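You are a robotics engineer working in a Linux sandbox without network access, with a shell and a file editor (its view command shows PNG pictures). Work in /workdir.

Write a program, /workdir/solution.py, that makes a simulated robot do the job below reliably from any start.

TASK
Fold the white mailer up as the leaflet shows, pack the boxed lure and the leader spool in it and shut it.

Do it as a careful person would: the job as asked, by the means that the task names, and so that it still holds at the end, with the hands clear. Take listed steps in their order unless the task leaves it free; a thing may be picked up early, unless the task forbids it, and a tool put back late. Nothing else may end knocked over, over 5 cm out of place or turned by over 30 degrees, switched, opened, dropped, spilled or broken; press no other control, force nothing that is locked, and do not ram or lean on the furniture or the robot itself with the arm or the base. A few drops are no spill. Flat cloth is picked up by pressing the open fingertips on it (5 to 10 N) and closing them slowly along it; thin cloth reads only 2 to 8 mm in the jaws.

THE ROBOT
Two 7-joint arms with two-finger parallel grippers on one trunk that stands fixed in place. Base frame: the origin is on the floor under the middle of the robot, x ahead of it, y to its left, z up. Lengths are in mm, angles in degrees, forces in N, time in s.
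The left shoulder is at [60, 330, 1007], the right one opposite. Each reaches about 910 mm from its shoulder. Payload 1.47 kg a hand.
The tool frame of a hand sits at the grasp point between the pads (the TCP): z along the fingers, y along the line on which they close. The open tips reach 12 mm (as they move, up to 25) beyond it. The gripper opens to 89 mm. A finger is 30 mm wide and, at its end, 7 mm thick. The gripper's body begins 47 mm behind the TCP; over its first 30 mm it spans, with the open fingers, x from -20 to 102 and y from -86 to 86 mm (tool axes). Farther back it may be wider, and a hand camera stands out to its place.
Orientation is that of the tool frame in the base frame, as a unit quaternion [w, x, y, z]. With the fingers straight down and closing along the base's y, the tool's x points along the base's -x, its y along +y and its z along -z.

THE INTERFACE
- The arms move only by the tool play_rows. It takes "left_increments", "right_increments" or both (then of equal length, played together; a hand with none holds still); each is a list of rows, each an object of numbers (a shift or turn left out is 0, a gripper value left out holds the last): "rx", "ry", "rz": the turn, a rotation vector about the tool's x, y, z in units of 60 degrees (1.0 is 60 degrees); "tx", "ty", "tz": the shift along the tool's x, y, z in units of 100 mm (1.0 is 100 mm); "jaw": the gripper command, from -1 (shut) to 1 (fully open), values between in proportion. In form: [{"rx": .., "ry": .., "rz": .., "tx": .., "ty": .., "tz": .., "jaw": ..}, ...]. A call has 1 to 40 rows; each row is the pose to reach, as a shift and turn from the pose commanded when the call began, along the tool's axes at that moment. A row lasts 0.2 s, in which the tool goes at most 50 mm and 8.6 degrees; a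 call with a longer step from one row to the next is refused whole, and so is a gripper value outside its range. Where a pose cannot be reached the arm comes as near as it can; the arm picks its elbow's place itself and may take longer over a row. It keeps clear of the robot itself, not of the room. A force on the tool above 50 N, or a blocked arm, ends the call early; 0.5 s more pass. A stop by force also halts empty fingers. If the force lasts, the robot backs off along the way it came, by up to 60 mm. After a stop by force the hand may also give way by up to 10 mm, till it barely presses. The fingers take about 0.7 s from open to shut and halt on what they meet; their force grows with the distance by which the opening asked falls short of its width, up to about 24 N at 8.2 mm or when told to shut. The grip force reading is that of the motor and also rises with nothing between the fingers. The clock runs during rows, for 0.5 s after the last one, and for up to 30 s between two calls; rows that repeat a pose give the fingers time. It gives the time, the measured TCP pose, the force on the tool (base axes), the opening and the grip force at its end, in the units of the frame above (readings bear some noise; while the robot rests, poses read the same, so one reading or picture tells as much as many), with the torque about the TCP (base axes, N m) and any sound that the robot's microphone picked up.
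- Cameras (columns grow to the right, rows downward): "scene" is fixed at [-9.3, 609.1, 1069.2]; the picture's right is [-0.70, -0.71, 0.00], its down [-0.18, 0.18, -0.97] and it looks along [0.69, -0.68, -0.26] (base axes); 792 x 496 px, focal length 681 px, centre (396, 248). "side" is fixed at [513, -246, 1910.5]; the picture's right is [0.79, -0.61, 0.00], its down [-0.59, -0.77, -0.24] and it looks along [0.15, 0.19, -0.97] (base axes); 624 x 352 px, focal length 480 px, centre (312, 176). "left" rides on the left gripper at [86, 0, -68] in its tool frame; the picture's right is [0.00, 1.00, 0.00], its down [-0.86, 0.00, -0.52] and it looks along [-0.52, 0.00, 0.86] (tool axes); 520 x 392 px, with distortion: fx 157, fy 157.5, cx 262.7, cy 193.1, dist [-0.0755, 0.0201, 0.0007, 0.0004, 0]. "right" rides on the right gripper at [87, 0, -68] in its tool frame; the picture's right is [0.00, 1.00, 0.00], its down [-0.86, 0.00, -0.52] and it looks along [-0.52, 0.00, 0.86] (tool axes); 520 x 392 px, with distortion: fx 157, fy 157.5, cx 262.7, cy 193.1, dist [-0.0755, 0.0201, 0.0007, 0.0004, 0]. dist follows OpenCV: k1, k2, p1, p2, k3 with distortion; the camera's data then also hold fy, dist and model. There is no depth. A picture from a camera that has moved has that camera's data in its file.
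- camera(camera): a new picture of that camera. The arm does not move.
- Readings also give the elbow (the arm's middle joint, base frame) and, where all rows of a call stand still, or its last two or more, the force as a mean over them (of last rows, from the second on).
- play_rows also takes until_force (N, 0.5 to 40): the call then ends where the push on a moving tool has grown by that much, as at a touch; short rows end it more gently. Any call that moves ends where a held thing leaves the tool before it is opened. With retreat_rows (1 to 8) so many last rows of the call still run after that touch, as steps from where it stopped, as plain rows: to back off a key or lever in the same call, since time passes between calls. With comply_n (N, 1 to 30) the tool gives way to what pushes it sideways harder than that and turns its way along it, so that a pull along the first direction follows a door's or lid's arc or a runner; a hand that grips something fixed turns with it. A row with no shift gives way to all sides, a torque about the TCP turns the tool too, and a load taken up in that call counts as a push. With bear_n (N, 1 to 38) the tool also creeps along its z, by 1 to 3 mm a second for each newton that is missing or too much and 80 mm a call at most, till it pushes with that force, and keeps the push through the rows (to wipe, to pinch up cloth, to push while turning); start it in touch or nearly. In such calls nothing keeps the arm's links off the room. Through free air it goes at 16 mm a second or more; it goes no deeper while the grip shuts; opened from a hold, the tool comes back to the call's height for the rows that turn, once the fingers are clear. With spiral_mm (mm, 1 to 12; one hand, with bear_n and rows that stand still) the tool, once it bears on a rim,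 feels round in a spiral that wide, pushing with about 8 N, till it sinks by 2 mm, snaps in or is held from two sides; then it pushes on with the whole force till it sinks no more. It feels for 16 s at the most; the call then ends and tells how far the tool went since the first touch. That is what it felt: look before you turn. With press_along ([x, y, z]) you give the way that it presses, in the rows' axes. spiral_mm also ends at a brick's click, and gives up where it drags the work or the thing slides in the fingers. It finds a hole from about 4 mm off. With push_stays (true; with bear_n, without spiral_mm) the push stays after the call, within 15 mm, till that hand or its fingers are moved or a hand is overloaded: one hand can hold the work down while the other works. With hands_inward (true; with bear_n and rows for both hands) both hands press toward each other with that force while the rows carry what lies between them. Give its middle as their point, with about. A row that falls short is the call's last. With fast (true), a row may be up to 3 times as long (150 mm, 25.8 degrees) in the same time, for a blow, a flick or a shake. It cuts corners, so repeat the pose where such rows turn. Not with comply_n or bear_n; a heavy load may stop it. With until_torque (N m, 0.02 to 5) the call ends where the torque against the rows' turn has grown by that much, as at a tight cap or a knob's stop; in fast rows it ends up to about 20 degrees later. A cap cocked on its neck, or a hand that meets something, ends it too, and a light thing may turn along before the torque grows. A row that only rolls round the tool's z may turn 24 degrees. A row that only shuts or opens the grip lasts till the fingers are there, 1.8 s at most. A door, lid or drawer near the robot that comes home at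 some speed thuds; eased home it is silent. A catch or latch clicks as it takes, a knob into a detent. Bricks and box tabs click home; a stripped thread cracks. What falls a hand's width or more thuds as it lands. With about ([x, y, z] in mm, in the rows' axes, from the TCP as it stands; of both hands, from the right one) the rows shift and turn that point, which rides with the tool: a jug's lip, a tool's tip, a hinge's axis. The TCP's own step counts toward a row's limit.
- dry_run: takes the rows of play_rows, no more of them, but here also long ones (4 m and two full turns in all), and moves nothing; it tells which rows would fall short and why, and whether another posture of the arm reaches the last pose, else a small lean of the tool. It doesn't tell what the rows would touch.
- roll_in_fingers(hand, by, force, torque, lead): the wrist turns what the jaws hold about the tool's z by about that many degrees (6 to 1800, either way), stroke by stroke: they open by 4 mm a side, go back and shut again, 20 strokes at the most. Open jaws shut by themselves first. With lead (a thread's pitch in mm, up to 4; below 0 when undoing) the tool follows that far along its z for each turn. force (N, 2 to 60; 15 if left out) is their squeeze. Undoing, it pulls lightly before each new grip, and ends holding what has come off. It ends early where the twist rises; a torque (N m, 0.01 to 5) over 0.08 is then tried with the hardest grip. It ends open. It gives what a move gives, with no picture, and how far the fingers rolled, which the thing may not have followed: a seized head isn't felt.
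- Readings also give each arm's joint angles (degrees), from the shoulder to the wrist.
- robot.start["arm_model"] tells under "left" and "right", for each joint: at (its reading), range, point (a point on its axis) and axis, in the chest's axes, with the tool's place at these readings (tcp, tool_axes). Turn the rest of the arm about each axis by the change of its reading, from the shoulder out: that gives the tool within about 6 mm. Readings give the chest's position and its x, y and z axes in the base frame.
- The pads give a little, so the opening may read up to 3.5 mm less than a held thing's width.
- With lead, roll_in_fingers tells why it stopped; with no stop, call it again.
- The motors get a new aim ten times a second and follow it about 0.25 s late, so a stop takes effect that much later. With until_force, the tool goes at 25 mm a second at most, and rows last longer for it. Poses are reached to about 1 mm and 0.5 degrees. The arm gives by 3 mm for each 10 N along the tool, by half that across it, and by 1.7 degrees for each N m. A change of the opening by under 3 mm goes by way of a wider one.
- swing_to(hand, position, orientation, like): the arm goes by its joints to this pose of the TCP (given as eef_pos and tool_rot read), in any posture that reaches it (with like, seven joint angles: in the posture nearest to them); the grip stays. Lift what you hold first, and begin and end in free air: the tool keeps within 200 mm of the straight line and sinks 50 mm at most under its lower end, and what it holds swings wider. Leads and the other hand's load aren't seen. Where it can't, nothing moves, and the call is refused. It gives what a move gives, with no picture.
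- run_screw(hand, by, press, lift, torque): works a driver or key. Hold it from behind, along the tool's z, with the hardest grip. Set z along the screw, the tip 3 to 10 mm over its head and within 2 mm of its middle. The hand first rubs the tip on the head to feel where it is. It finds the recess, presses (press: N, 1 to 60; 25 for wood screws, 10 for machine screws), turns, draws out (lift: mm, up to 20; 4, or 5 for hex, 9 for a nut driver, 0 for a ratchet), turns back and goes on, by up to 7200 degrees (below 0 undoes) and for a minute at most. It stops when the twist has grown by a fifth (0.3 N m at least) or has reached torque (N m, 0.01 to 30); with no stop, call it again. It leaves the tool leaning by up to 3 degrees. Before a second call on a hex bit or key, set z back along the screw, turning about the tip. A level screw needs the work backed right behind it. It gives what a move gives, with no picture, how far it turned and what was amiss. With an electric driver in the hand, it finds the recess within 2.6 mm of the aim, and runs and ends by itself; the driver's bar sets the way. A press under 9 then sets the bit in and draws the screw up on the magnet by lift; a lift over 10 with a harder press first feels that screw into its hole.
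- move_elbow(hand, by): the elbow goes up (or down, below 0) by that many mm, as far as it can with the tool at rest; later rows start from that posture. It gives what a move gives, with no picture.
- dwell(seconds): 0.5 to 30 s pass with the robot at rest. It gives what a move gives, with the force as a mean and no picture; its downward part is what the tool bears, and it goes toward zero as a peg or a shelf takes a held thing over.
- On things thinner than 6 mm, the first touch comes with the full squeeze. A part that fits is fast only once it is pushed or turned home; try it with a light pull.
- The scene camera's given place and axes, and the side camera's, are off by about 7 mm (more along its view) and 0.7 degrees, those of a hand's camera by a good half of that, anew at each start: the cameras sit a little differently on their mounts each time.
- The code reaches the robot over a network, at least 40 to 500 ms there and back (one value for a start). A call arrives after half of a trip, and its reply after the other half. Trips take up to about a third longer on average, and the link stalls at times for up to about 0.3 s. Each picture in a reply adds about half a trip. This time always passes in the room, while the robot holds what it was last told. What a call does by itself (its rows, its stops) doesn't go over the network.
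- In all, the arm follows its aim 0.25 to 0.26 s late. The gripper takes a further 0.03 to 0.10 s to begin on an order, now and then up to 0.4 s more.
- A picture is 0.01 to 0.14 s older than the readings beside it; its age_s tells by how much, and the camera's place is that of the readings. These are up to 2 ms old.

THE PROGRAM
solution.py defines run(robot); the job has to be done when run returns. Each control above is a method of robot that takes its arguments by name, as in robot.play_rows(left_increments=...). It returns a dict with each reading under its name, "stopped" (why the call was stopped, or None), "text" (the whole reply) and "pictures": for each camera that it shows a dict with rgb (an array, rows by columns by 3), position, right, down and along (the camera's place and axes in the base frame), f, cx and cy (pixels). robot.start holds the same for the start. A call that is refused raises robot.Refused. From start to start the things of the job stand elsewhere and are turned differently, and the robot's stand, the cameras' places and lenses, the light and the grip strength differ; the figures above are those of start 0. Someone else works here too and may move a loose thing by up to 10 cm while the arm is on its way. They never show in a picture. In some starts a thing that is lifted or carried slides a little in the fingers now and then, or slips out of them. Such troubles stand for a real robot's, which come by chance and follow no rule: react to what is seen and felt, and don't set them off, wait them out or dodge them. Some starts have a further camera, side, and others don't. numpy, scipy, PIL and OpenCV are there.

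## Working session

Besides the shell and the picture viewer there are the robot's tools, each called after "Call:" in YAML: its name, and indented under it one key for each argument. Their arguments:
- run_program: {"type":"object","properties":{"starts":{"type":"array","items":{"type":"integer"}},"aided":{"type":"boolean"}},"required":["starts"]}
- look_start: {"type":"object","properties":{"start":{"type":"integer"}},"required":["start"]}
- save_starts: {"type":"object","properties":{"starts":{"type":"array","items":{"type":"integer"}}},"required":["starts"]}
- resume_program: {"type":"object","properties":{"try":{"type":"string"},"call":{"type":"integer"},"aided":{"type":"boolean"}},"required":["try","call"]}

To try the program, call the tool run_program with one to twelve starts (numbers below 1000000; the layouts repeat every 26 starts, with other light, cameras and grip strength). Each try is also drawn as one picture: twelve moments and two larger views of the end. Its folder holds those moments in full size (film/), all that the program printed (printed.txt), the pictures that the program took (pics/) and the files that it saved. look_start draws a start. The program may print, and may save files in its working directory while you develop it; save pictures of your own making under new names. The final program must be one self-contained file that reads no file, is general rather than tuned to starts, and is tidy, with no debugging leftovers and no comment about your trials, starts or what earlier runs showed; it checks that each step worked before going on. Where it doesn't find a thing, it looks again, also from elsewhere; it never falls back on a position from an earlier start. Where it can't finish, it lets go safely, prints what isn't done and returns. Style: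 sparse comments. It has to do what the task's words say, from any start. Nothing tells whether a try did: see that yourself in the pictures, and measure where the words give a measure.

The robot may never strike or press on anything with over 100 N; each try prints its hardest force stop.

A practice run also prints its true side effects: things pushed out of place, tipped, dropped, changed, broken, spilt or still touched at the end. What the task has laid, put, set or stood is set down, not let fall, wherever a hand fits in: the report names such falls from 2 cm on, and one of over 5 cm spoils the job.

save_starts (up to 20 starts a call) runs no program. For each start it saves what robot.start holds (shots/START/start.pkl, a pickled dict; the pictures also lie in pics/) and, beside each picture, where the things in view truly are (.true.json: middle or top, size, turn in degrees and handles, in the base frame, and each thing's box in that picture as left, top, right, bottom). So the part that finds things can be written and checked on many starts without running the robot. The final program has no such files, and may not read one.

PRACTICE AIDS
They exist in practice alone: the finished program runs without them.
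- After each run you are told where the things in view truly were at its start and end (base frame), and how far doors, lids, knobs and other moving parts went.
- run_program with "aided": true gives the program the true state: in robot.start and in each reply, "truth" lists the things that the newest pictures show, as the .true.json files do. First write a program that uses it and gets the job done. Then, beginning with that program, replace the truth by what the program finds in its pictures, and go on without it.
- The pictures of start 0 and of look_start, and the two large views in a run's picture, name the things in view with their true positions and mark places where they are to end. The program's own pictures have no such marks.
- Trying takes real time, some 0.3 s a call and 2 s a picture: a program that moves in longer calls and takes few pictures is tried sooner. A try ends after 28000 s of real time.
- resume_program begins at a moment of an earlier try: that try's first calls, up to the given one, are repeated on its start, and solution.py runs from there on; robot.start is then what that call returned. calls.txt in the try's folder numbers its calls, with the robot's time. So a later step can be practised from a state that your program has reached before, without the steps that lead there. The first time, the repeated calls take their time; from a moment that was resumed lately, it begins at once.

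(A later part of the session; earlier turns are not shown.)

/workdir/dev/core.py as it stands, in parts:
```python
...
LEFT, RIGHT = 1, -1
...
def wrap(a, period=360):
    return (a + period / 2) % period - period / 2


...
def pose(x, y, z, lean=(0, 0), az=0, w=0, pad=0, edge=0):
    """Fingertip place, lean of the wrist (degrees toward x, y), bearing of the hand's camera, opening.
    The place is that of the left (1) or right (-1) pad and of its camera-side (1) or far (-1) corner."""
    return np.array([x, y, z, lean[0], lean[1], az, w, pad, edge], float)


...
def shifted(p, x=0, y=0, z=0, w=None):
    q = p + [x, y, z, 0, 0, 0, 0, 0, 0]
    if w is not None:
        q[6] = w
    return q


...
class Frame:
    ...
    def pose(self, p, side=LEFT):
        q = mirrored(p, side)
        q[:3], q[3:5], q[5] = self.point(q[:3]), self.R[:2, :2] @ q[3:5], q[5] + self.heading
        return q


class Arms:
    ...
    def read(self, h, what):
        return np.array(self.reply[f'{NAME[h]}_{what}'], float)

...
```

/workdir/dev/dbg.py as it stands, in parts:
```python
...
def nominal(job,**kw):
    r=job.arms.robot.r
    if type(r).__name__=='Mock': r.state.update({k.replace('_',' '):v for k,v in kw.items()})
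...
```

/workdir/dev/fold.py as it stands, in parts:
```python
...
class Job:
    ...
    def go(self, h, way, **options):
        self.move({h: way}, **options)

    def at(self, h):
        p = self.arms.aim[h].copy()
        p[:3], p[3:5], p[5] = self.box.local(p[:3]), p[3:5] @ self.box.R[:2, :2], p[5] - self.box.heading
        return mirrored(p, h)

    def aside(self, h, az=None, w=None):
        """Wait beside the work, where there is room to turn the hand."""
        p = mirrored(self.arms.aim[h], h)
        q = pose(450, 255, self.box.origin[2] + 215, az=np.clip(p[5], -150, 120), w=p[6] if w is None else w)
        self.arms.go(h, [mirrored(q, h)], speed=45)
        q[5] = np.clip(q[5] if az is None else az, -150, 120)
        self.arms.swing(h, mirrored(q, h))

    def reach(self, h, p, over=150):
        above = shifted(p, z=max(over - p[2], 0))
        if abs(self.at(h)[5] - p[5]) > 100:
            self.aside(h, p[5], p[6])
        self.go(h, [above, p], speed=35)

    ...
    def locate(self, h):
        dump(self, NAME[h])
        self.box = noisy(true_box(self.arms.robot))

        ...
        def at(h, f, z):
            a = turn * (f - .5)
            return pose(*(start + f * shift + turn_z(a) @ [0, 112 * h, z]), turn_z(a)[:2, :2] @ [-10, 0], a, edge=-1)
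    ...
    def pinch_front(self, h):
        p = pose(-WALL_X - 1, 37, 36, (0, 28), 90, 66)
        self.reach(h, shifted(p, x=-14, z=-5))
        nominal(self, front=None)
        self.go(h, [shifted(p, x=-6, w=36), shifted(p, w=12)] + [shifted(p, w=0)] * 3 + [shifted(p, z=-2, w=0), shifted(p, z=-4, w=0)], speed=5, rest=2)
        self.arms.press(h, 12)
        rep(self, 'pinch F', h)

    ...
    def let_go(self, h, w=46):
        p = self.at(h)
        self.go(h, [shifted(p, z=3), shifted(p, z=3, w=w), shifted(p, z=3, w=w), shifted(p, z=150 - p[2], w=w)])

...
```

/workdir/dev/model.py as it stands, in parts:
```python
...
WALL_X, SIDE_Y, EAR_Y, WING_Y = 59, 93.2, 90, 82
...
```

```bash
cd /workdir/dev; cat model.py dbg.py fold.py
```

```text
# ---------------------------------------------------------------- the blank: x toward the lid, y to the left

CARD = 2.8
WALL_X, SIDE_Y, EAR_Y, WING_Y = 59, 93.2, 90, 82
HEIGHT, LID_X, TUCK_X = 61, 120, 234.3
TOP_Y, INNER_Y, EDGE_Y, TAB_Y = 154.3, 161.1, 220, 222.5


def blank_panels():
    """name: (parent, a point of its crease, the way from there outward, outline on the flat blank)"""
    def both(half):
        return half + [(x, -y) for x, y in half[::-1]]
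    notch = [(-120 + 10.5 * sin(a), 10.5 * cos(a)) for a in (0, 30, 60, 85)]
    corner = [(269.5 + 20 * sin(a), 57.5 + 20 * cos(a)) for a in (0, 30, 60, 90)]
    panels = {
        'floor': (None, (0, 0), (1, 0), both([(-59, SIDE_Y), (59, SIDE_Y)])),
        'front': ('floor', (-WALL_X, 0), (-1, 0), both([(-59, 90), (-120, 90)] + notch)),
        'back': ('floor', (WALL_X, 0), (1, 0), both([(59, 90), (120, 90)])),
        'lid': ('back', (LID_X, 0), (1, 0), both([(120, 82), (TUCK_X, 82)])),
        'tuck': ('lid', (TUCK_X, 0), (1, 0), both([(TUCK_X, 77.5)] + corner)),
    }
    ear = [(62, 90), (62, 144.5), (101.5, 144.5), (116, 121), (117, 90)]
    wing = [(124, 82)] + [(172 - 48 * cos(a), 82 + 52 * sin(a)) for a in (22, 45, 68, 90)] + [(210, 134), (227, 82)]
    inner = [(56.5, INNER_Y), (53, EDGE_Y), (42, EDGE_Y), (41, TAB_Y), (21, TAB_Y), (20, EDGE_Y)]
    for s, side in NAME.items():
        for name, parent, y, outline in (
                ('front ear', 'front', EAR_Y, [(-x, y) for x, y in ear]),
                ('back ear', 'back', EAR_Y, ear),
                ('wing', 'lid', WING_Y, wing),
                ('outer', 'floor', SIDE_Y, [(60, SIDE_Y), (60, TOP_Y), (-60, TOP_Y), (-60, SIDE_Y)]),
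                ('top', side + ' outer', TOP_Y, [(56.5, TOP_Y), (56.5, INNER_Y), (-56.5, INNER_Y), (-56.5, TOP_Y)]),
                ('inner', side + ' top', INNER_Y, inner + [(-x, y) for x, y in inner[::-1]])):
            panels[f'{side} {name}'] = (parent, (0, s * y), (0, s), [(x, s * y) for x, y in outline])
    return panels


PANELS = blank_panels()


def folded(angles):
    """The turn and shift that take each panel from the flat blank to its place, for these crease angles."""
    out = {}
    for name, (parent, at, way, _) in PANELS.items():
        if parent is None:
            out[name] = np.eye(3), np.zeros(3)
            continue
        R = cv2.Rodrigues(np.radians(angles.get(name, 0)) * np.array([way[1], -way[0], 0.]))[0]
        hinge = np.array([*at, CARD / 2])
        Rp, tp = out[parent]
        out[name] = Rp @ R, Rp @ (hinge - R @ hinge) + tp
    return out

import pickle
np.set_printoptions(precision=1, suppress=True, linewidth=200)
_log=open('log.txt','w',buffering=1)
_el=open('elbow.txt','w',buffering=1)
def log(*a): _log.write(' '.join(str(x) for x in a)+'\n')
TN={'front wall':'front','back wall':'back','lid':'lid','tuck flap':'tuck'}
SH={'front':'F','back':'B','lid':'L','tuck':'T'}
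for _s in ('left','right'):
    for _k,_v,_a in (('front ear','front ear','fe'),('back ear','back ear','be'),('outer wall','outer','o'),('wall top','top','t'),('inner wall','inner','i'),('lid wing','wing','w')):
        TN[_s+' '+_k]=_s+' '+_v; SH[_s+' '+_v]=_s[0]+_a
class Spy:
    """wraps the robot: counts calls, keeps the truth"""
    def __init__(s,r):
        s.r=r; s.start=r.start; s.Refused=r.Refused; s.n=0; s.T={}; s.ang={}; s.shown={}; s.take(r.start); s.M=None; s.snd=''
    def take(s,rep):
        t=rep.get('truth')
        if t:
            if isinstance(t,dict): t=t.get('things',t)
            for x in t:
                s.T[x['name']]=x
                k=x['name'][13:]
                if k in TN: s.ang[TN[k]]=x['now']
        return rep
    def __getattr__(s,k):
        def f(**kw):
            s.n+=1; r=s.take(getattr(s.r,k)(**kw))
            if 'left_elbow' in r and k!='camera': _el.write(f"{s.n} "+' | '.join(f"e{np.int32(r[h+'_elbow'])} t{np.int32(r[h+'_eef_pos'])} j{np.int32(r[h+'_joint angles'])}" for h in('left','right'))+'\n')
            if r.get('stopped'): log(f'  [{s.n}] STOP',r['stopped'][:110])
            for l in r['text'].split('\n'):
                if 'sound' in l or 'click' in l or 'thud' in l: log(f'  [{s.n}]',l[:100])
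            return r
        return f
def true_box(spy):
    m=spy.T['white mailer']; return Frame(m['centre'][0],m['centre'][1],740,wrap(m['yaw']+90))
def fresh(job,*cams):
    for c in cams: job.arms.robot.camera(camera=c)
def rep(job,tag,*hands,tip=None):
    a=job.arms; s=a.robot
    if type(s.r).__name__=='Mock': return s.r.note(tag)
    o=[]
    for h in hands: o.append(f"{NAME[h][0]}F{job.box.R.T@a.force(h)} w{a.width(h):.0f}")
    if tip: o.append('tip'+str(true_box(s).local(a.measured(tip,a.aim[tip])[:3])))
    for k,v in s.ang.items():
        if abs(v-s.shown.get(k,0))>1.5: o.append(f'{SH[k]}={v:.0f}'); s.shown[k]=v
    m=s.T.get('white mailer')
    if m:
        M=np.array([*m['centre'],wrap(m['yaw']+90),m['tilt']])
        if s.M is None or np.abs(M-s.M).max()>1.1: o.append('M'+str([int(round(x)) for x in M])); s.M=M
    log(f'[{s.n}] {tag}:',*o)
def nominal(job,**kw):
    r=job.arms.robot.r
    if type(r).__name__=='Mock': r.state.update({k.replace('_',' '):v for k,v in kw.items()})
def snap(job,name,*cams):
    s=job.arms.robot
    if type(s.r).__name__=='Mock': return
    P={c:s.camera(camera=c)['pictures'][c] for c in cams}
    pickle.dump(dict(P=P,T=s.T,ang=s.ang,reply={k:v for k,v in job.arms.reply.items() if k not in('pictures','truth')},aim=job.arms.aim),open(f'snap_{name}.pkl','wb'))
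    for c,p in P.items(): cv2.imwrite(f'snap_{name}_{c}.jpg',p['rgb'][...,::-1])
def expect(job,name,lo,hi=200):
    s=job.arms.robot
    if type(s.r).__name__=='Mock': return
    v=lambda: s.ang.get(name,-99)+(s.ang.get(name[:-5]+'top',0) if name.endswith('inner') else 0)
    if not lo<=v()<=hi: s.camera(camera='scene'); s.camera(camera='side')
    if not lo<=v()<=hi: snap(job,'fail','scene'); raise Failed(f'{name}={v()}')
def resume(robot):
    job=Job(Spy(robot)); a=job.arms
    for h in NAME:
        if a.width(h)<6: a.aim[h][6]=0
    a.robot.camera(camera='side'); job.box=true_box(a.robot); rep(job,'resume'); return job
def drift(arms,h,tag):
    if type(arms.robot.r).__name__!='Mock': _el.write(f'   {tag} {NAME[h][0]} {(arms.measured(h,arms.aim[h])-arms.aim[h])[:6]}\n')
def angle(job,name,default):
    s=job.arms.robot
    return default if type(s.r).__name__=='Mock' else s.ang.get(name,default)
def true_item(job,name):
    t=job.arms.robot.T[name]; return Frame(*t['centre'][:2],740,t['yaw'])
VAR=0
def variant(job):
    s=job.arms.robot
    if type(s.r).__name__=='Mock': return 0
    c=s.T['white mailer']['centre']; v=VARS.get((int(c[0]),int(c[1])),0); log('variant',v); return v
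VARS={(572,48):0,(567,23):1,(583,-17):0,(569,102):1}
def dump(job,cam):
    s=job.arms.robot
    r=s.camera(camera=cam)
    if type(s.r).__name__=='Mock': return
    t=r['truth']; t=t.get('things',t) if isinstance(t,dict) else t
    pickle.dump(dict(cam=cam,pic=r['pictures'][cam],T=s.T,seen=[x['name'] for x in t],ang=s.ang,guess=(job.box.origin,job.box.heading),reply={k:v for k,v in job.arms.reply.items() if k not in('pictures','truth','text')}),open(f'view_{s.n:03d}.pkl','wb'))

_rng=np.random.default_rng()
def noisy(f):
    if NOISE==0: return f
    e=_rng.normal(0,1,3)*[1.1,1.1,.45]; log('   err',e)
    return Frame(f.origin[0]+e[0],f.origin[1]+e[1],f.origin[2],f.heading+e[2])
NOISE=1


# ---------------------------------------------------------------- folding; ways are written for the left hand

def on_wall(a, r, hinge, out=1.4):
    """Distance from the middle and height of a point on the outer face of a wall that is raised by a."""
    return hinge + r * cos(a) + out * sin(a), 1.4 + r * sin(a) - out * cos(a)


def on_lid(back, lid, r, d=0):
    """The point r along the lid and d on its inner side, and the lid's axes (along, left, inner side)."""
    R = turn_y(-back - lid)
    return np.array([WALL_X + HEIGHT * cos(back), 0, 1.4 + HEIGHT * sin(back)]) + R @ [r, 0, d], R


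class Job:
    def __init__(self, robot):
        self.arms = Arms(robot)
        self.box = None

    def move(self, ways, **options):
        self.arms.move({h: [self.box.pose(p, h) for p in way] for h, way in ways.items()}, **options)

    def go(self, h, way, **options):
        self.move({h: way}, **options)

    def at(self, h):
        p = self.arms.aim[h].copy()
        p[:3], p[3:5], p[5] = self.box.local(p[:3]), p[3:5] @ self.box.R[:2, :2], p[5] - self.box.heading
        return mirrored(p, h)

    def aside(self, h, az=None, w=None):
        """Wait beside the work, where there is room to turn the hand."""
        p = mirrored(self.arms.aim[h], h)
        q = pose(450, 255, self.box.origin[2] + 215, az=np.clip(p[5], -150, 120), w=p[6] if w is None else w)
        self.arms.go(h, [mirrored(q, h)], speed=45)
        q[5] = np.clip(q[5] if az is None else az, -150, 120)
        self.arms.swing(h, mirrored(q, h))

    def reach(self, h, p, over=150):
        above = shifted(p, z=max(over - p[2], 0))
        if abs(self.at(h)[5] - p[5]) > 100:
            self.aside(h, p[5], p[6])
        self.go(h, [above, p], speed=35)

    def rise(self, h, to=150):
        p = self.at(h)
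        if p[6] > 0:
            p[6] = min(p[6] + 5, 89)
        self.go(h, [shifted(p, z=10), shifted(p, z=max(to - p[2], 10))])

    def hold(self, h, p, force=22):
        self.reach(h, shifted(p, z=12))
        self.go(h, [shifted(p, z=-.3 * force)], speed=5, rest=2)
        self.arms.press(h, force, 3)

    def locate(self, h):
        dump(self, NAME[h])
        self.box = noisy(true_box(self.arms.robot))

    def slide(self, shift, turn):
        """Both hands press on the flat blank and draw it along the table."""
        start = self.box.point([15, 0, CARD])

        def at(h, f, z):
            a = turn * (f - .5)
            return pose(*(start + f * shift + turn_z(a) @ [0, 112 * h, z]), turn_z(a)[:2, :2] @ [-10, 0], a, edge=-1)
        arms = self.arms
        arms.move({h: [at(h, 0, 70), at(h, 0, 10)] for h in NAME}, speed=40)
        arms.move({h: [at(h, 0, -3)] for h in NAME}, speed=5, rest=1)
        arms.move({h: [at(h, f, -3) for f in np.linspace(0, 1, 9)[1:]] for h in NAME}, speed=12, rest=1)
        rep(self, 'slid', LEFT, RIGHT)
        arms.move({h: [at(h, 1, 10), at(h, 1, 90)] for h in NAME}, speed=40)

    def square_up(self, to):
        """The fingertips slip on the card, so each stroke goes farther than the blank has to."""
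        for _ in range(14):
            turn = wrap(to.heading - self.box.heading)
            if abs(turn) < 3 and np.all(np.abs(to.origin - self.box.origin) < [7, 15, 1]):
                return
            goal = np.array([565, -10, to.origin[2]]) if abs(turn) > 45 else to.point([15, 0, 0])
            shift = goal - self.box.point([15, 0, 0])
            self.slide(np.clip(1.6 * shift, [-110, -90, 0], [60, 90, 0]), np.clip(1.8 * turn, -90, 90))
            nominal(self, box=to)
            self.locate(LEFT)
            rep(self, 'squared')
        raise Failed('the blank could not be squared up')

    def fold_front(self, h):
        def at(a, r=49):
            x, z = on_wall(a, r, WALL_X)
            return pose(-x, 45, z, (-30, 10), -180, edge=-1)
        self.reach(h, at(-22, 90))
        nominal(self, front=None, left_front_ear=None, right_front_ear=None)
        self.go(h, [at(a) for a in span(-25, 45, 7)], speed=8, rest=2)
        rep(self, 'F up', h)
        expect(self, 'front', 30)
        self.go(h, [at(a) for a in span(45, 150, 10)], speed=10, rest=3)
        rep(self, 'F flip', h)
        self.go(h, [at(a) for a in span(146, 66, 12)] + [shifted(at(66), x=-25), shifted(at(66), x=-25, z=100)], speed=25)
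        nominal(self, front=74, left_front_ear=0, right_front_ear=0)
        rep(self, 'F rel')
        expect(self, 'front', 65)

    def break_back(self, h):
        def at(a, into, twist=0):
            x, y = np.array([WALL_X + 162 * cos(a), 102]) - into * np.array([cos(18), sin(18)])
            return pose(x, y, 162 * sin(a) - .5, turn_z(18)[:2, :2] @ [5, twist], 108, 70, pad=-1)
        self.reach(h, shifted(at(0, -6), z=12), 75)
        self.go(h, [at(0, -6), at(0, -6), at(0, 5)], speed=3, rest=2)
        rep(self, 'B push', h)
        nominal(self, back=None, lid=None, tuck=None, left_wing=None, right_wing=None, left_back_ear=None, right_back_ear=None)
        self.go(h, [at(4.5, 5), at(4.5, 5, 28)], speed=5, turn=5, rest=2)
        rep(self, 'B twist', h)
        self.go(h, [at(a, 6, 28) for a in span(5, 64, 3.5)], speed=11, rest=2)
        rep(self, 'B up', h)
        expect(self, 'back', 40)
        self.go(h, [at(a, 2, 28) for a in span(64, 30, 6)] + [at(30, -15, 28), shifted(at(30, -15, 28), y=90, z=30)], speed=25)
        nominal(self, back=22, lid=0, tuck=0, left_wing=0, right_wing=0, left_back_ear=0, right_back_ear=0)
        rep(self, 'B rel')

    def flip_back(self, h):
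        def at(a, out=0):
            r, drop, y = (np.interp(a, [70, 95, 115, 135, 146], v) for v in
                          ([167, 150, 135, 90, 50], [18, 0, 0, 0, 0], [97, 97, 70, 30, 10]))
            return pose(WALL_X + r * cos(a) + out, y, r * sin(a) - drop + 2, (0, 20), 0, edge=-1)
        self.go(h, [shifted(at(17, 15), y=90, z=50), shifted(at(17, 15), y=60), at(17, 15)], rest=1)
        nominal(self, back=None, lid=None, tuck=None, left_wing=None, right_wing=None, left_back_ear=None, right_back_ear=None)
        self.go(h, [at(a) for a in span(17, 150, 5.5)], speed=25, rest=2)
        rep(self, 'B flip', h)
        self.go(h, [at(166)], speed=4, rest=12)
        rep(self, 'B flip', h)
        self.go(h, [at(175)], speed=2, rest=28)
        rep(self, 'B flip', h)
        self.go(h, [at(a) for a in span(166, 88, 6)] + [at(88, 20), shifted(at(88, 20), y=120)], speed=30)
        nominal(self, front=55, back=94, lid=3, tuck=0, left_wing=0, right_wing=0, left_back_ear=-45, right_back_ear=-45)
        rep(self, 'B rel')
        expect(self, 'back', 60)

    def fold_ear(self, h, end):
        """end = 1 for the back wall's ear, -1 for the front wall's."""
        def at(a, gap=0):
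            lean = (np.interp(a, [10, 100, 135], [0, -24, -28]), np.interp(a, [60, 135], [40, 32])) if end > 0 else (0, 15)
            r = np.interp(a, [30, 110], [43, 37])
            normal = np.array([end * cos(a), sin(a), 0])
            clear = np.abs(normal @ axes(pose(0, 0, 0, lean, 90))[:, :2]) @ [15, 6.5] + 1.4 + gap
            x, y, _ = [end * (WALL_X + 2 - r * sin(a)), EAR_Y + r * cos(a), 0] + clear * normal
            return pose(x, y, 20, lean, 90)
        name = NAME[h] + (' back ear' if end > 0 else ' front ear')
        first = -40 if end > 0 else -5
        start = shifted(at(first), x=22 * end, y=-6 * (end > 0))
        self.reach(h, shifted(start, y=60 if end > 0 else 0))
        nominal(self, **{name: None})
        self.go(h, [start] + [at(a) for a in span(first, 45, 14)], speed=12, rest=2)
        rep(self, name + ' 45', h)
        self.go(h, [at(a) for a in span(45, 145, 14)], speed=12, rest=2)
        rep(self, name, h)
        self.go(h, [at(a) for a in span(145, 60, 15)] + [at(60, 20), shifted(at(60, 20), y=30), shifted(at(60, 20), y=30, z=130)], speed=30)
        nominal(self, **{name: 72})
        rep(self, 'ear rel')
        expect(self, name, 50)

    def pinch_front(self, h):
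        p = pose(-WALL_X - 1, 37, 36, (0, 28), 90, 66)
        self.reach(h, shifted(p, x=-14, z=-5))
        nominal(self, front=None)
        self.go(h, [shifted(p, x=-6, w=36), shifted(p, w=12)] + [shifted(p, w=0)] * 3 + [shifted(p, z=-2, w=0), shifted(p, z=-4, w=0)], speed=5, rest=2)
        self.arms.press(h, 12)
        rep(self, 'pinch F', h)

    def draw_box(self, h, to):
        """The hand that pinches a wall slides the box to another place."""
        p = self.at(h)
        self.go(h, [shifted(p, z=2)], speed=4)
        self.box = to
        nominal(self, box=to)
        self.go(h, [shifted(p, z=2), p], speed=15, rest=2)
        self.arms.press(h, 12)

    def let_go(self, h, w=46):
        p = self.at(h)
        self.go(h, [shifted(p, z=3), shifted(p, z=3, w=w), shifted(p, z=3, w=w), shifted(p, z=150 - p[2], w=w)])

    def break_side(self, h):
        """A pad lifts the flat edge by friction till the top crease gives; then the jaws raise the whole side."""
        def walk(a, into, twist=25):
            r = TAB_Y - SIDE_Y - into
            return pose(-36, SIDE_Y + r * cos(a), r * sin(a) - .5, (twist, np.interp(a, [20, 32], [10, 16])), 0, 46, pad=1)

        def lift(a, w=0):
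            return pose(-25, SIDE_Y + HEIGHT * cos(a) + 9, HEIGHT * sin(a) + 35, (8, 10), 0, w, pad=1)
        name = NAME[h] + ' outer'
        self.reach(h, shifted(walk(0, -7, 0), z=12))
        self.go(h, [walk(0, -7, 0), walk(0, -7, 0), walk(0, 6, 0)], speed=3, rest=2)
        rep(self, 'side push', h)
        nominal(self, **{NAME[h] + k: None for k in (' inner', ' top', ' outer')})
        self.go(h, [walk(5, 6.5, 0), walk(5, 6.5), walk(12, 7.5), walk(20, 8), walk(27, 9.5)], speed=6, turn=5, rest=2)
        rep(self, 'side twist', h)
        self.go(h, [walk(31, 17), walk(34, 29, 20)], speed=7, rest=2)
        rep(self, 'side walk', h)
        self.go(h, [lift(4, 46), lift(4)], speed=8, rest=3)
        rep(self, 'side pinch', h)
        self.go(h, [lift(a) for a in span(4, 60, 6)], speed=7, rest=2)
        rep(self, 'side lift', h, -h)
        self.go(h, [lift(a) for a in span(60, 28, 8)] + [shifted(lift(28, 30), y=10)] * 2, speed=10)
        self.go(h, [shifted(lift(28, 46), y=25, z=45), shifted(lift(28, 46), y=50, z=65)])
        nominal(self, **{name: 25, NAME[h] + ' top': 25, NAME[h] + ' inner': 5})
        rep(self, 'side rel')
        expect(self, name, 15)

    def roll_side(self, h):
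        def lift(a, r=None):
            r = r or np.interp(a, [24, 36, 50, 65], [67, 64, 60, 56])
            return pose(-2, *on_wall(a, r, SIDE_Y), (0, np.interp(a, [36, 75], [45, 35])), -90, 50, pad=1, edge=1)

        def roll(a, r, lean, az, w):
            y, z = on_wall(90 + a, r, np.interp(a, [70, 120], [91, 88]))
            return pose(np.interp(az, [-180, -90], [-8, -2]), y + 4 * (a < 85) * -cos(az), z + 63, (0, lean), az, w, pad=1, edge=-sin(az))

        def clamp(z, w):
            return pose(-8, SIDE_Y + 1.4 - max(w, 9) / 2, z, (0, 0), -180, w)
        nominal(self, back=90, lid=0)
        self.reach(h, lift(7, 130), 110)
        nominal(self, **{NAME[h] + k: None for k in (' inner', ' top', ' outer')})
        self.go(h, [lift(14, 74)] + [lift(a) for a in span(24, 90, 8)], speed=10, rest=2)
        rep(self, 'side 90', h, -h)
        nominal(self, **{NAME[h] + k: 90 for k in (' front ear', ' back ear')})
        self.arms.sounds = ''
        for steps in ([(0, 5, 35, -90, 50), (18, 15, 35, -90, 50), (32, 22, 32, -90, 50), (45, 27, 28, -90, 50)],
                      [(58, 32, 20, -90, 52), (70, 36, 10, -100, 54)], [(82, 41, 8, -180, 58)],
                      [(92, 43, 6, -180, 58), (110, 45, 3, -180, 51)], [(135, 48, 0, -180, 42), (155, 54, 0, -180, 31)]):
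            self.go(h, [roll(*step) for step in steps], speed=6, rest=2)
            rep(self, f'roll {steps[-1][0]}', h, -h)
        for way in ([clamp(8, 27), clamp(8, 20), clamp(8, 14), clamp(8, 9)], [clamp(8, 4)] * 3 + [clamp(1, 4)], [clamp(-5, 4)]):
            self.go(h, way, speed=2, rest=3)
            rep(self, 'clamp', h, -h, tip=h)
        free = shifted(clamp(8, 0), y=-3, w=30)
        self.go(h, [clamp(8, 4), free, free, shifted(free, z=70)], speed=12, rest=1)
        rep(self, 'free', h, -h)
        nominal(self, **{NAME[h] + k: 90 for k in (' inner', ' top', ' outer')})
        if self.arms.sounds.count('click') < 2:
            self.go(h, [clamp(78, 0)] * 3 + [clamp(68, 0), clamp(62, 0), clamp(57, 0)], speed=3, rest=3)
            rep(self, 'seat', h, -h, tip=h)
        self.rise(h)
        rep(self, 'side rel')
        return self.arms.sounds.count('click') >= 2

    def walls(self):
        h = LEFT
        self.aside(h, -180)
        self.hold(-h, pose(20, 45, CARD, (5, 0), -180, 50))
        self.locate(-h)
        rep(self, 'hold', -h)
        self.fold_front(h)
        self.locate(h)
        self.break_back(h)
        self.rise(-h)
        self.hold(-h, pose(0, 168, CARD, (0, 20), 90, 70), 25)
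        self.locate(h)
        rep(self, 'hold', -h)
        self.flip_back(h)
        self.rise(-h)

    def side(self, h, first):
        self.aside(h, 90, 0)
        self.locate(h)
        self.pinch_front(-h)
        self.locate(h)
        if first:
            self.draw_box(-h, Frame(590, 10, self.box.origin[2], 0))
            self.locate(h)
        for end in (1, -1):
            self.fold_ear(h, end)
        self.locate(h)
        self.break_side(h)
        for _ in range(1):
            self.locate(h)
            if self.roll_side(h):
                break
            self.locate(h)
            if angle(self, NAME[h] + ' inner', 90) + angle(self, NAME[h] + ' top', 90) > 172:
                break
        else:
            raise Failed('side')
        self.let_go(-h)
        nominal(self, front=88)
        rep(self, 'all rel')
```

```bash
cd /workdir/dev; cat pack.py shut.py r1.py mk; cat ../lg
```

```text
    def drag(self, h, name, top):
        for _ in range(4):
            fresh(self, 'side')
            at = true_item(self, name).origin
            out = at[:2] - [60, 330 * h]
            far = np.linalg.norm(out)
            log(name, at, far)
            if far < 690:
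                return
            out /= far
            p = pose(*at + [0, 0, top], -out * np.clip((far - 660) / 4, 8, 45), np.degrees(np.arctan2(out[1], out[0])), edge=-1)
            self.aside(h, 0, 0)
            self.arms.go(h, [shifted(p, *(-out * 50), 90)], speed=35)
            dump(self, NAME[h])
            self.arms.go(h, [shifted(p, z=8)], speed=15)
            self.arms.touch({h: [shifted(p, z=-8)]}, 3)
            self.arms.press(h, 6)
            rep(self, 'on thing', h)
            p = shifted(self.arms.aim[h], *(-out * 1.2 * (far - 630)))
            self.arms.go(h, [p], speed=10, rest=2)
            rep(self, 'dragged', h)
            self.arms.go(h, [shifted(p, z=110)])
            dump(self, NAME[h])

    def pick(self, h, name, width):
        """Look from above, look again just before the fingers go down, and grip. Tells the hand's bearing."""
        for _ in range(4):
            self.drag(h, name, 18)
            thing = true_item(self, name)
            az = h * wrap(h * thing.heading, 180) if name == 'boxed lure' else h * -140
            p = pose(*thing.origin + [0, 0, 7], (0, 0), az, min(width + 30, 89))
            if abs(self.arms.aim[h][5] - az) > 100:
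                self.aside(h, h * az, p[6])
            self.arms.go(h, [shifted(p, z=110), shifted(p, z=60)], speed=35)
            dump(self, NAME[h])
            if np.linalg.norm(true_item(self, name).origin - thing.origin) > 4:
                self.arms.go(h, [shifted(p, z=110)])
                continue
            self.arms.go(h, [shifted(p, z=22), p], speed=15, rest=1)
            self.arms.go(h, [shifted(p, w=width), shifted(p, w=0)], rest=4)
            rep(self, 'picked', h)
            if abs(self.arms.width(h) - width) < 5:
                self.arms.go(h, [shifted(p, z=12, w=0)], speed=8)
                return h * az
            self.arms.go(h, [p, p, shifted(p, z=110)])
        raise Failed('no grip on the ' + name)

    def bring(self, h, name, width, x, az_of):
        for _ in range(3):
            az = az_of(self.pick(h, name, width))
            self.locate(-h)
            self.go(h, [pose(x, 200, 19, az=np.clip(az, -140, 90)), pose(x, 165, 90, az=az), pose(x, 0, 90, az=az)], speed=20)
            if abs(self.arms.width(h) - width) < 5:
                return az
            log('slipped')
            self.aside(h)
        raise Failed('lost the ' + name)

    def pack_lure(self, h):
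        az = self.bring(h, 'boxed lure', 45, -13, lambda az: 90 * np.sign(az))
        p = pose(-13, 0, 12, az=az)
        self.go(h, [shifted(p, z=7)], speed=8, rest=2)
        rep(self, 'lure in', h)
        self.go(h, [shifted(p, z=7, w=53)], rest=3)
        self.go(h, [shifted(p, z=32, w=53), pose(-40, 0, 50, (12, 0), az)], speed=10, rest=2)
        self.go(h, [pose(-47, 0, 26, (12, 0), az), pose(-46, 0, 14, (12, 0), az)], speed=5, rest=2)
        rep(self, 'gap', h, tip=h)
        self.go(h, [pose(-28, 0, 12, (3, 0), az), pose(-10, 0, 12, (-5, 0), az), pose(22, 0, 13, (-12, 0), az)], speed=6, rest=2)
        rep(self, 'pushed', h, tip=h)
        self.go(h, [pose(0, 0, 16, (-5, 0), az), pose(-5, 0, 110, (-5, 0), az)])
        dump(self, NAME[h])
        log('lure', true_box(self.arms.robot).local(true_item(self, 'boxed lure').origin))
        self.aside(h, 90)

    def pack_spool(self, h):
        self.bring(h, 'leader spool', 54, -21, lambda az: -180)
        p = pose(-21, 0, 11, az=-180)
        self.go(h, [p], speed=8, rest=2)
        rep(self, 'spool in', h)
        self.go(h, [shifted(p, w=64)], rest=3)
        self.go(h, [shifted(p, z=110, w=64)], speed=20)
        dump(self, NAME[h])
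        log('spool', true_box(self.arms.robot).local(true_item(self, 'leader spool').origin))

    def break_tuck(self, h):
        def grip(a, w=0):
            crease, R = on_lid(BACK, -8 * a / 65, TUCK_X - LID_X)
            R = R @ turn_y(-a)
            return oriented(crease + R @ [17, 35, 0], R @ turn_y(90) @ axes(pose(0, 0, 0, (0, 42), 90)), 90, w)
        self.reach(h, shifted(grip(0, 50), y=110, z=12), 200)
        nominal(self, tuck=None, lid=None)
        self.go(h, [grip(0, 50), grip(0)], speed=15, rest=3)
        rep(self, 'T pinch', h, -h)
        self.go(h, [grip(a) for a in span(0, 65, 5)], turn=5, rest=2)
        rep(self, 'T bent', h, -h)
        self.go(h, [grip(a) for a in span(65, 35, 6)] + [grip(35, 50)] * 2 + [shifted(grip(35, 50), y=130, z=12)], speed=20)
        nominal(self, tuck=33, lid=0)
        rep(self, 'T rel')

    def fold_wing(self, h):
        """The lid gives way to the push, so the finger's way is wider than the wing's own arc."""
        def at(x, y, w=60):
            return pose(x, y, 122, (0, 45), 90, w, pad=1, edge=-1)
        name = NAME[h] + ' wing'
        self.reach(h, shifted(at(100, 118), y=45, z=20), 190)
        nominal(self, **{name: None})
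        for way in ([at(100, 118), at(80, 118), at(42, 118)], [at(26, 108), at(20, 95)], [at(24, 82), at(30, 66, 55)],
                    [at(42, 52, 40), at(54, 45, 24), at(62, 44, 8)]):
            self.go(h, way, speed=7, rest=2)
            rep(self, f'W {way[-1][:2]}', h, -h)
        self.go(h, [at(66, 44, 0)], rest=25)
        rep(self, 'W flat', h, -h)
        self.go(h, [at(40, 52, 50), at(28, 70, 65), at(22, 95, 70), at(15, 115, 70), shifted(at(15, 155, 70), z=40)], speed=20)
        nominal(self, **{name: 92})
        rep(self, 'W rel')
        expect(self, name, 60)

    def steady(self, h):
        """Bear on the top of a side wall, clear of the lid's way."""
        p = pose(-3, 87, HEIGHT + CARD + 3.5, (0, 25), 90, 70, edge=-1)
        self.reach(h, shifted(p, y=10, z=25))
        self.go(h, [shifted(p, z=8)], speed=10, rest=1)
        self.go(h, [shifted(p, z=-4)], speed=4, rest=2)
        self.arms.press(h, 22, 3)
        rep(self, 'steady', h, tip=h)
        if self.arms.force(h)[2] < 8 and not hasattr(self.arms.robot.r, 'note'):
            raise Failed('the box is not held')

    def shut(self, h):
        def on_tuck(lid, tuck, r, gap=0, lean=-8, w=60):
            crease, R = on_lid(90, lid, TUCK_X - LID_X)
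            place = crease + R @ turn_y(-tuck) @ [r, 0, -1.4 - gap]
            return pose(*(place + [np.interp(lid + tuck, [75, 100], [6, 0]), 0, 0]), (lean, 0), 90, w, pad=1)

        def across(lid, tuck=TUCKED):
            """One fingertip holds the tuck flap bent, the other lies on the lid."""
            p = on_tuck(lid, tuck, 38)
            hinge, R = on_lid(90, lid, 0, -1.4)
            jaws = np.array([cos(8), 0, sin(8)])
            return shifted(p, w=(hinge - p[:3]) @ R[:, 2] / (jaws @ R[:, 2]) + 1)

        def on_top(lid, r):
            return pose(*on_lid(90, lid, r, -1.4)[0], (0, 0), 90, 89, pad=-1)
        self.reach(h, shifted(on_tuck(-4, 30, 44, 14), y=110), 230)
        self.go(h, [on_tuck(-4, 30, 44, 14)])
        nominal(self, lid=None, tuck=None, left_wing=None, right_wing=None)
        for a, b in (((-3, 32, 44), (3, 55, 43)), ((3, 55, 43), (4, 80, 41)), ((4, 80, 41), (6, TUCKED, 38))):
            self.go(h, [on_tuck(*k) for k in np.linspace(a, b, 7)], speed=6, rest=2)
            rep(self, f'tuck {b}', h, -h)
        for a, b in ((6, 25), (25, 45), (45, 60), (60, 69)):
            self.go(h, [across(k) for k in span(a, b, 3)], speed=6, rest=2)
            rep(self, f'lid {b}', h, -h)
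        self.go(h, [on_top(70, 55)], speed=7, rest=2)
        rep(self, 'tuck rel', h)
        self.go(h, [on_top(a, 55 + (a - 70)) for a in span(70, 93, 3)], speed=4, rest=2)
        rep(self, 'lid 93', h, -h)
        self.arms.press(h, 12)
        rep(self, 'lid pressed', h)
        self.rise(-h)
        self.rise(h)
        rep(self, 'lid rel')
        self.aside(h)
        for _ in range(2):
            self.arms.reply = self.arms.robot.dwell(seconds=8)
            fresh(self, 'scene')
            rep(self, 'end')

    def close(self):
        for h in (RIGHT, LEFT):
            self.aside(h, 90, 50)
            self.locate(h)
            self.pinch_front(-h)
            self.locate(h)
            if h == RIGHT:
                self.draw_box(-h, Frame(540, 10, self.box.origin[2], 0))
                self.locate(h)
            else:
                self.break_tuck(h)
            self.fold_wing(h)
            if h == LEFT:
                self.locate(h)
                self.steady(h)
            self.let_go(-h)
        self.locate(RIGHT)
        fresh(self, 'scene')
        self.shut(RIGHT)


BACK, TUCKED = 86, 110


def run(robot):
    job=Job(Spy(robot)); job.box=true_box(job.arms.robot); A=job.arms
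    try:
        for h in NAME: A.swing(h,pose(500,230*h,1000,az=90*h,w=89))
        for c in ('left','right','scene'): dump(job,c)
        job.square_up(Frame(505,10,740,0))
        for az in (90,-20,-140):
            A.move({h:[mirrored(pose(500,170,930,az=az,w=89),h)] for h in NAME},speed=40)
            for c in ('left','right'): dump(job,c)
        job.walls()
        job.side(RIGHT,True); job.side(LEFT,False)
        job.aside(LEFT,90); job.aside(RIGHT,90); job.locate(LEFT); job.locate(RIGHT)
        job.pack_lure(LEFT); job.pack_spool(RIGHT)
        job.close(); job.locate(LEFT); job.locate(RIGHT)
    except Failed as e: log('FAILED',e)
#!/bin/bash
cd /workdir/dev; cat core.py model.py dbg.py "$@" > ../solution.py
#!/bin/bash
cd /workdir; n=$(ls runs | tail -1 | cut -c1-3); for d in runs/${n}_*${2}; do echo "== $d"; cut -c1-${W:-200} $d/log.txt | tail -${1:-60}; grep -A8 Traceback $d/printed.txt | tail -4; done
```

```bash
cd /workdir/dev; cat mock.py; cat vis0.py; sed -i 's/^NOISE=1/NOISE=0/' dbg.py; ./mk fold.py pack.py shut.py r1.py; time python3 mock.py "(505,10,740,0)" | cut -c1-170 | tail -90
```

```text
import sys, pickle, numpy as np, cv2, os
from scipy.spatial.transform import Rotation as Rot
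from scipy.spatial import cKDTree
from kin import Kin
os.chdir('/tmp'); G={}; exec(open('/workdir/solution.py').read(),G)
PANELS,folded,tip_offset=G['PANELS'],G['folded'],G['tip_offset']
def boxes(w):
    t=tip_offset(w,0,0)[2]; B=[]
    for s in (1,-1):
        y=lambda a,b:sorted((s*a,s*b))
        B+=[('tip',(-15,15),y(w/2,w/2+6.5),(t-42,t)),('tip',(-8,8),y(w/2+6.5,w/2+12.5),(t-45,t-11))]
        k=51+35*min(1,w/89)**.8; 
        for f in (0,.33,.66,1):
            yy=(w/2+16)*(1-f)+k*f; zz=(t-45)*(1-f)-42*f
            B.append(('link',(-14,14),y(max(0,yy-22),yy),(zz-8,zz+4)))
    B+=[('body',(-20,28),(-51,51),(-150,-47)),('cam',(75,105),(-21,21),(-98,-62)),('cam',(28,75),(-8,8),(-125,-95)),('back',(-55,-20),(-30,30),(-118,-82)),('wrist',(-37,37),(-37,37),(-260,-150))]
    return B
_c={}
def cloud(w):
    w=round(w/3)*3
    if w not in _c:
        P=[];L=[]
        for n,*r in boxes(w):
            st=4 if n in('tip','link') else 7
            g=np.stack(np.meshgrid(*[np.linspace(a,b,max(2,int((b-a)/st)+1)) for a,b in r],indexing='ij'),-1)
            m=np.ones(g.shape[:3],bool); m[1:-1,1:-1,1:-1]=False; p=g[m]
            if n=='wrist': p[:,:2]*=37/np.maximum(np.hypot(p[:,0],p[:,1]),37)[:,None]
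            P.append(p); L+=[n]*len(p)
        _c[w]=np.vstack(P),np.array(L)
    return _c[w]
def polydist(q,poly):
    a=np.array(poly,float); b=np.roll(a,-1,0); d=b-a; r=q[:,None]-a
    f=np.clip((r*d).sum(-1)/(d*d).sum(-1),0,1); D=np.linalg.norm(r-f[...,None]*d,axis=-1).min(1)
    c=((a[:,1]>q[:,None,1])!=(b[:,1]>q[:,None,1]))&(q[:,None,0]<a[:,0]+(q[:,None,1]-a[:,1])*d[:,0]/np.where(d[:,1]==0,1e-9,d[:,1]))
    return np.where(c.sum(1)%2==1,0,D)
class Mock:
    mock=True; Refused=Exception
    def __init__(s,n,box):
        s.start=pickle.load(open(f'/workdir/shots/{n}/start.pkl','rb')); s.box=G['Frame'](*box); s.state={}
        s.start['truth']=[dict(name='white mailer',centre=[box[0],box[1],741],yaw=box[3]-90,tilt=0),dict(name='boxed lure',centre=[680,260,749],yaw=99),dict(name='leader spool',centre=[652,-338,748],yaw=0)]
        s.K={h:Kin(s.start,h) for h in('left','right')}; s.P={}; s.w={}; s.J={}
        for h in s.K:
            s.P[h]=np.array(s.start[h+'_eef_pos']),Rot.from_quat(np.roll(s.start[h+'_tool_rot'],-1)).as_matrix(); s.w[h]=89; s.J[h]=s.K[h].fk(s.K[h].q)[2]
        s.bad={}; s.rows=0; s.shots=[]
    def flag(s,k,v): s.bad[k]=min(s.bad.get(k,1e9),v)
    def check(s,moved):
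        if 'box' in s.state:
            s.box=b=s.state.pop('box'); s.start['truth'][0].update(centre=b.origin,yaw=b.heading-90); s.skip=True
        T=folded({k:v for k,v in s.state.items() if v is not None}); C={}
        for h in s.K:
            p,R=s.P[h]; c,L=cloud(s.w[h]); X=c@R.T+p; J=s.J[h]
            C[h]=X,np.vstack([np.linspace(J[a],J[b],12) for a,b in((3,4),(4,6))]+[np.linspace(J[6],p-R[:,2]*150,5)])
            X=s.box.local(X)
            for n in('link','body','cam','back','wrist'):
                z=X[L==n,2].min()
                if z<12: s.flag(f'{h[0]}.{n}-table',z)
            for k,(par,_,_,poly) in PANELS.items():
                if s.state.get(k,0) is None: continue
                Rk,tk=T[k]; q=(X-tk)@Rk; m=np.abs(q[:,2]-1.4)<12
                if not m.any(): continue
                d=np.hypot(polydist(q[m,:2],poly),q[m,2]-1.4)-1.4
                for n in set(L[m]):
                    v=d[L[m]==n].min()
                    if v<(6 if n!='tip' else 3) and not(n=='tip' and abs(Rk[2,2])>.999): s.flag(f'{h[0]}.{n}-{G["SH"].get(k,k)}',v)
        (a,la),(b,lb)=C['left'],C['right']; tb=cKDTree(b[::2])
        d=min(tb.query(a[::2],distance_upper_bound=40)[0].min(),tb.query(la)[0].min()-48,cKDTree(lb).query(a[::3])[0].min()-48,cKDTree(lb).query(la)[0].min()-96)
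        if d<30: s.flag('HANDS',d)
    def reply(s):
        r=dict(stopped=None,text='')
        for h in s.K:
            r.update({h+'_eef_pos':s.P[h][0],h+'_tool_rot':np.roll(Rot.from_matrix(s.P[h][1]).as_quat(),1),h+'_gripper_width':(dict(left=45,right=54)[h] if s.w[h]<1 and s.rows>0 else s.w[h]),h+'_contact_force':np.zeros(3),h+'_joint angles':np.degrees(s.K[h].q)})
        return r
    def play_rows(s,left_increments=None,right_increments=None,**kw):
        I={h:r for h,r in(('left',left_increments),('right',right_increments)) if r}; P0=dict(s.P)
        for i in range(len(next(iter(I.values())))):
            s.rows+=1
            for h,rows in I.items():
                r=rows[i]; p0,R0=P0[h]; p=p0+R0@np.array([r['tx'],r['ty'],r['tz']])*100; R=R0@Rot.from_rotvec(np.array([r['rx'],r['ry'],r['rz']])*60,degrees=True).as_matrix()
                assert np.linalg.norm(p-s.P[h][0])<50 and np.degrees(Rot.from_matrix(R@s.P[h][1].T).magnitude())<8.6,'step'
                s.P[h]=p,R; s.w[h]=(r['jaw']+1)*44.5; K=s.K[h]; K.q,ep,er,s.J[h]=K.ik6(p,R)
                if ep>1 or er>1: s.flag(h[0]+'.SHORT',-max(ep,er))
                m=np.degrees(np.minimum(K.q-K.lim[:,0],K.lim[:,1]-K.q))
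                for j in np.where(m<12)[0]: s.flag(f'{h[0]}.j{j+1}',m[j])
                if abs(np.degrees(K.q[5]))<12: s.flag(h[0]+'.sing',abs(np.degrees(K.q[5])))
                if np.degrees(K.q[3])<50: s.flag(h[0]+'.stretch',np.degrees(K.q[3]))
            s.check(I)
        return s.reply()
    def camera(s,camera): return dict(pictures={camera:None},text='',truth=s.start['truth'])
    def dwell(s,seconds): return s.reply()
    def swing_to(s,hand,position,orientation,like):
        K=s.K[hand]; R=Rot.from_quat(np.roll(orientation,-1)).as_matrix(); s.P[hand]=np.array(position),R
        K.q,ep,er,s.J[hand]=K.ik6(np.array(position),R,np.radians(like)); s.rows+=15; assert ep<1; return s.reply()
    def note(s,tag):
        if not s.bad and not any(tag.startswith(t) for t in sys.argv[2:]): return
        print(f'{tag}:',' '.join(f'{k}={v:.0f}' for k,v in s.bad.items())); s.bad={}
        if any(tag.startswith(t) for t in sys.argv[2:]): s.shots.append(np.hstack([s.draw(*v,tag) for v in((200,25),(270,5))]))
    def draw(s,az,el,tag):
        V=Rot.from_euler('zy',[-az,el],degrees=True).as_matrix(); im=np.full((330,420,3),255,np.uint8); Fs=[]
        T=folded({k:v or 0 for k,v in s.state.items()})
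        for k,(_,_,_,poly) in PANELS.items(): Fs.append((np.c_[poly,[1.4]*len(poly)]@T[k][0].T+T[k][1],(170,215,235)))
        for h in s.K:
            p,R=s.P[h]
            for n,*r in boxes(s.w[h]):
                g=s.box.local(np.stack(np.meshgrid(*r,indexing='ij'),-1).reshape(8,3)@R.T+p)
                for f in((0,1,3,2),(4,5,7,6),(0,1,5,4),(2,3,7,6),(0,2,6,4),(1,3,7,5)): Fs.append((g[list(f)],(200,160,160) if h=='left' else(160,200,160)))
        for X,c in sorted(Fs,key=lambda f:(f[0]@V[0]).mean()):
            q=np.int32(np.c_[210+X@V[1]*.8,270-X@V[2]*.8]); cv2.fillPoly(im,[q],c); cv2.polylines(im,[q],True,(60,60,60))
        cv2.putText(im,tag,(5,15),0,.5,(0,0,200)); return im
m=Mock(23,eval(sys.argv[1])); G['run'](m); print('rows',m.rows)
if m.shots: cv2.imwrite('/workdir/pics/mock.png',np.vstack(m.shots))
import numpy as np, cv2, pickle
def project(p,X):
    D=np.asarray(X,float)-np.array(p['position'])
    z=D@np.array(p['along']); zz=np.maximum(z,1e-3)
    x=D@np.array(p['right'])/zz; y=D@np.array(p['down'])/zz
    ok=z>1
    if p.get('dist') is not None:
        k1,k2,p1,p2,k3=p['dist']; r2=x*x+y*y; ok&=r2<9
        g=1+k1*r2+k2*r2**2+k3*r2**3
        x,y=x*g+2*p1*x*y+p2*(r2+2*x*x), y*g+p1*(r2+2*y*y)+2*p2*x*y
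    uv=np.stack([p['cx']+p['f']*x,p['cy']+p.get('fy',p['f'])*y],-1)
    uv[~ok]=-1e4
    return uv
def ortho(p,c,yaw,z,ur=(-250,250),vr=(-150,320),s=2):
    a=np.radians(yaw); U=np.array([np.cos(a),np.sin(a),0]); V=np.array([-U[1],U[0],0])
    u,v=np.meshgrid(np.arange(ur[0],ur[1],1/s),np.arange(vr[1],vr[0],-1/s))
    X=np.r_[c[:2],z]+u[...,None]*U+v[...,None]*V
    uv=project(p,X).astype(np.float32)
    return cv2.remap(p['rgb'],uv[...,0],uv[...,1],cv2.INTER_CUBIC)
F up: l.sing=9 l.cam-table=-23 l.link-table=-16 l.body-table=-2
F flip: l.sing=5 HANDS=29
F rel: l.sing=5 HANDS=29
hold: r.link-table=11
B flip: r.link-table=11 l.stretch=50
B flip: r.link-table=11
B flip: r.link-table=11
B rel: r.link-table=11
pinch F: l.tip-lw=-0 l.link-T=2
right back ear: r.link-rw=1 r.body-rw=5
ear rel: r.link-rw=1 r.body-rw=5
side 90: r.tip-rfe=2
roll 82: r.j7=12
clamp: r.link-rbe=2 r.tip-rbe=3
clamp: r.tip-rbe=0 r.link-rbe=-1
clamp: r.tip-rbe=0 r.link-rbe=-1
free: r.tip-rbe=0 r.link-rbe=-1
seat: r.tip-ro=2 r.tip-ri=1
side pinch: l.cam-lw=1
side lift: l.cam-lw=5
side rel: l.cam-lw=5
side 90: l.tip-lfe=2
roll 82: l.j7=10
roll 110: l.j7=11
clamp: l.link-lbe=2 l.tip-lbe=3
clamp: l.tip-lbe=-0 l.link-lbe=-1
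clamp: l.tip-lbe=-0 l.link-lbe=-1
free: l.tip-lbe=-0 l.link-lbe=-1
seat: l.tip-lo=2 l.tip-li=1
lure in: l.cam-lw=-1
gap: l.link-F=3 l.link-L=1 l.tip-F=2
pushed: l.link-F=2 l.link-L=-1 l.body-L=1
W [ 42. 118.]: l.body-lo=3 l.body-lt=3
W [20. 95.]: l.body-lo=3 l.body-lt=3
W [30. 66.]: l.body-lo=3 l.body-lt=3
W [62. 44.]: l.body-lo=3 l.body-lt=3 r.link-L=-0 r.tip-L=-1
W flat: l.body-lo=3 l.body-lt=3 r.tip-L=-1 r.link-L=-0
W rel: l.body-lo=3 l.body-lt=3 r.tip-L=1 r.link-L=-1
pinch F: l.body-lo=4 l.body-lt=4 r.tip-rw=-0 r.link-rw=1
W [62. 44.]: l.link-L=-0 l.tip-L=-1
W flat: l.tip-L=-1 l.link-L=-0
W rel: l.tip-L=1 l.link-L=-1
steady: l.tip-lo=-1 l.tip-lbe=-1 l.tip-li=-1
tuck (3, 55, 43): l.tip-lbe=-1 l.tip-lo=-1 l.tip-li=-1 r.link-rw=-1 r.link-T=-0 r.tip-T=-1
tuck (4, 80, 41): l.tip-lbe=-1 l.tip-lo=-1 l.tip-li=-1
tuck (6, 110, 38): l.tip-lbe=-1 l.tip-lo=-1 l.tip-li=-1
lid 25: l.tip-lbe=-1 l.tip-lo=-1 l.tip-li=-1
lid 45: l.tip-lbe=-1 l.tip-lo=-1 l.tip-li=-1
lid 60: l.tip-lbe=-1 l.tip-lo=-1 l.tip-li=-1
lid 69: l.tip-lbe=-1 l.tip-lo=-1 l.tip-li=-1
tuck rel: l.tip-lbe=-1 l.tip-lo=-1 l.tip-li=-1
lid 93: l.tip-lbe=-1 l.tip-lo=-1 l.tip-li=-1
lid pressed: l.tip-lbe=-1 l.tip-lo=-1 l.tip-li=-1
lid rel: l.tip-lbe=-1 l.tip-lo=-1 l.tip-li=-1
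rows 2072
real	0m26.955s
user	0m26.946s
sys	0m0.197s
```

```bash
cd /workdir/dev; python3 - <<'E'
import re
s=open('fold.py').read()
s=s.replace('''    def pinch_front(self, h):
        p = pose(-WALL_X - 1, 37, 36, (0, 28), 90, 66)
        self.reach(h, shifted(p, x=-14, z=-5))
        nominal(self, front=None)
        self.go(h, [shifted(p, x=-6, w=36), shifted(p, w=12)]''','''    def pinch_front(self, h, loose=False):
        p = pose(-WALL_X - 1, 37, 36, (0, 28), 90, 66 if loose else 38)
        self.reach(h, shifted(p, x=-14 if loose else -8, z=-5))
        nominal(self, front=None)
        self.go(h, [shifted(p, x=-6, w=36), shifted(p, w=12)]''')
s=s.replace('''    def let_go(self, h, w=46):
        p = self.at(h)
        self.go(h, [shifted(p, z=3), shifted(p, z=3, w=w), shifted(p, z=3, w=w), shifted(p, z=150 - p[2], w=w)])''','''    def let_go(self, h):
        p = shifted(self.at(h), z=3)
        self.go(h, [p, shifted(p, w=30), shifted(p, w=30), shifted(p, x=-5, z=35, w=30), shifted(p, x=-25, z=150 - p[2], w=30)])''')
s=s.replace("self.pinch_front(-h)\n        self.locate(h)\n        if first","self.pinch_front(-h, first)\n        self.locate(h)\n        if first")
open('fold.py','w').write(s)
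s=open('pack.py').read()
s=s.replace("az = h * wrap(h * thing.heading, 180) if","az = h * (30 + wrap(h * thing.heading - 30, 180)) if")
s=s.replace("lambda az: 90 * np.sign(az)","lambda az: 90")
open('pack.py','w').write(s)
s=open('shut.py').read()
s=s.replace("        self.locate(RIGHT)\n        fresh","        self.aside(RIGHT, 90)\n        self.locate(RIGHT)\n        fresh")
open('shut.py','w').write(s)
E
./mk fold.py pack.py shut.py r1.py; python3 mock.py "(505,10,740,0)" | cut -c1-170 | tail -27 | head -20;  sed -i 's/^NOISE=0/NOISE=1/' dbg.py; ./mk fold.py pack.py shut.py r1.py
```

```text
seat: l.tip-lo=2 l.tip-li=1
gap: l.link-F=3 l.link-L=1 l.tip-F=2
pushed: l.link-F=2 l.link-L=-1 l.body-L=1
pinch F: l.link-F=5
W [ 42. 118.]: l.body-lo=3 l.body-lt=3
W [20. 95.]: l.body-lo=3 l.body-lt=3
W [30. 66.]: l.body-lo=3 l.body-lt=3
W [62. 44.]: l.body-lo=3 l.body-lt=3 r.link-L=-0 r.tip-L=-1
W flat: l.body-lo=3 l.body-lt=3 r.link-L=-0 r.tip-L=-1
W rel: l.body-lo=3 l.body-lt=3 r.link-L=-1 r.tip-L=1
pinch F: l.body-lo=6 l.body-lt=6 r.link-rw=5
W [62. 44.]: l.link-L=-0 l.tip-L=-1
W flat: l.link-L=-0 l.tip-L=-1
W rel: l.tip-L=1 l.link-L=-1
steady: l.tip-lo=-1 l.tip-lbe=-1 l.tip-li=-1
tuck (3, 55, 43): l.tip-lbe=-1 l.tip-lo=-1 l.tip-li=-1 r.link-rw=4
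tuck (4, 80, 41): l.tip-lbe=-1 l.tip-lo=-1 l.tip-li=-1
tuck (6, 110, 38): l.tip-lbe=-1 l.tip-lo=-1 l.tip-li=-1
lid 25: l.tip-lbe=-1 l.tip-lo=-1 l.tip-li=-1
lid 45: l.tip-lbe=-1 l.tip-lo=-1 l.tip-li=-1
```

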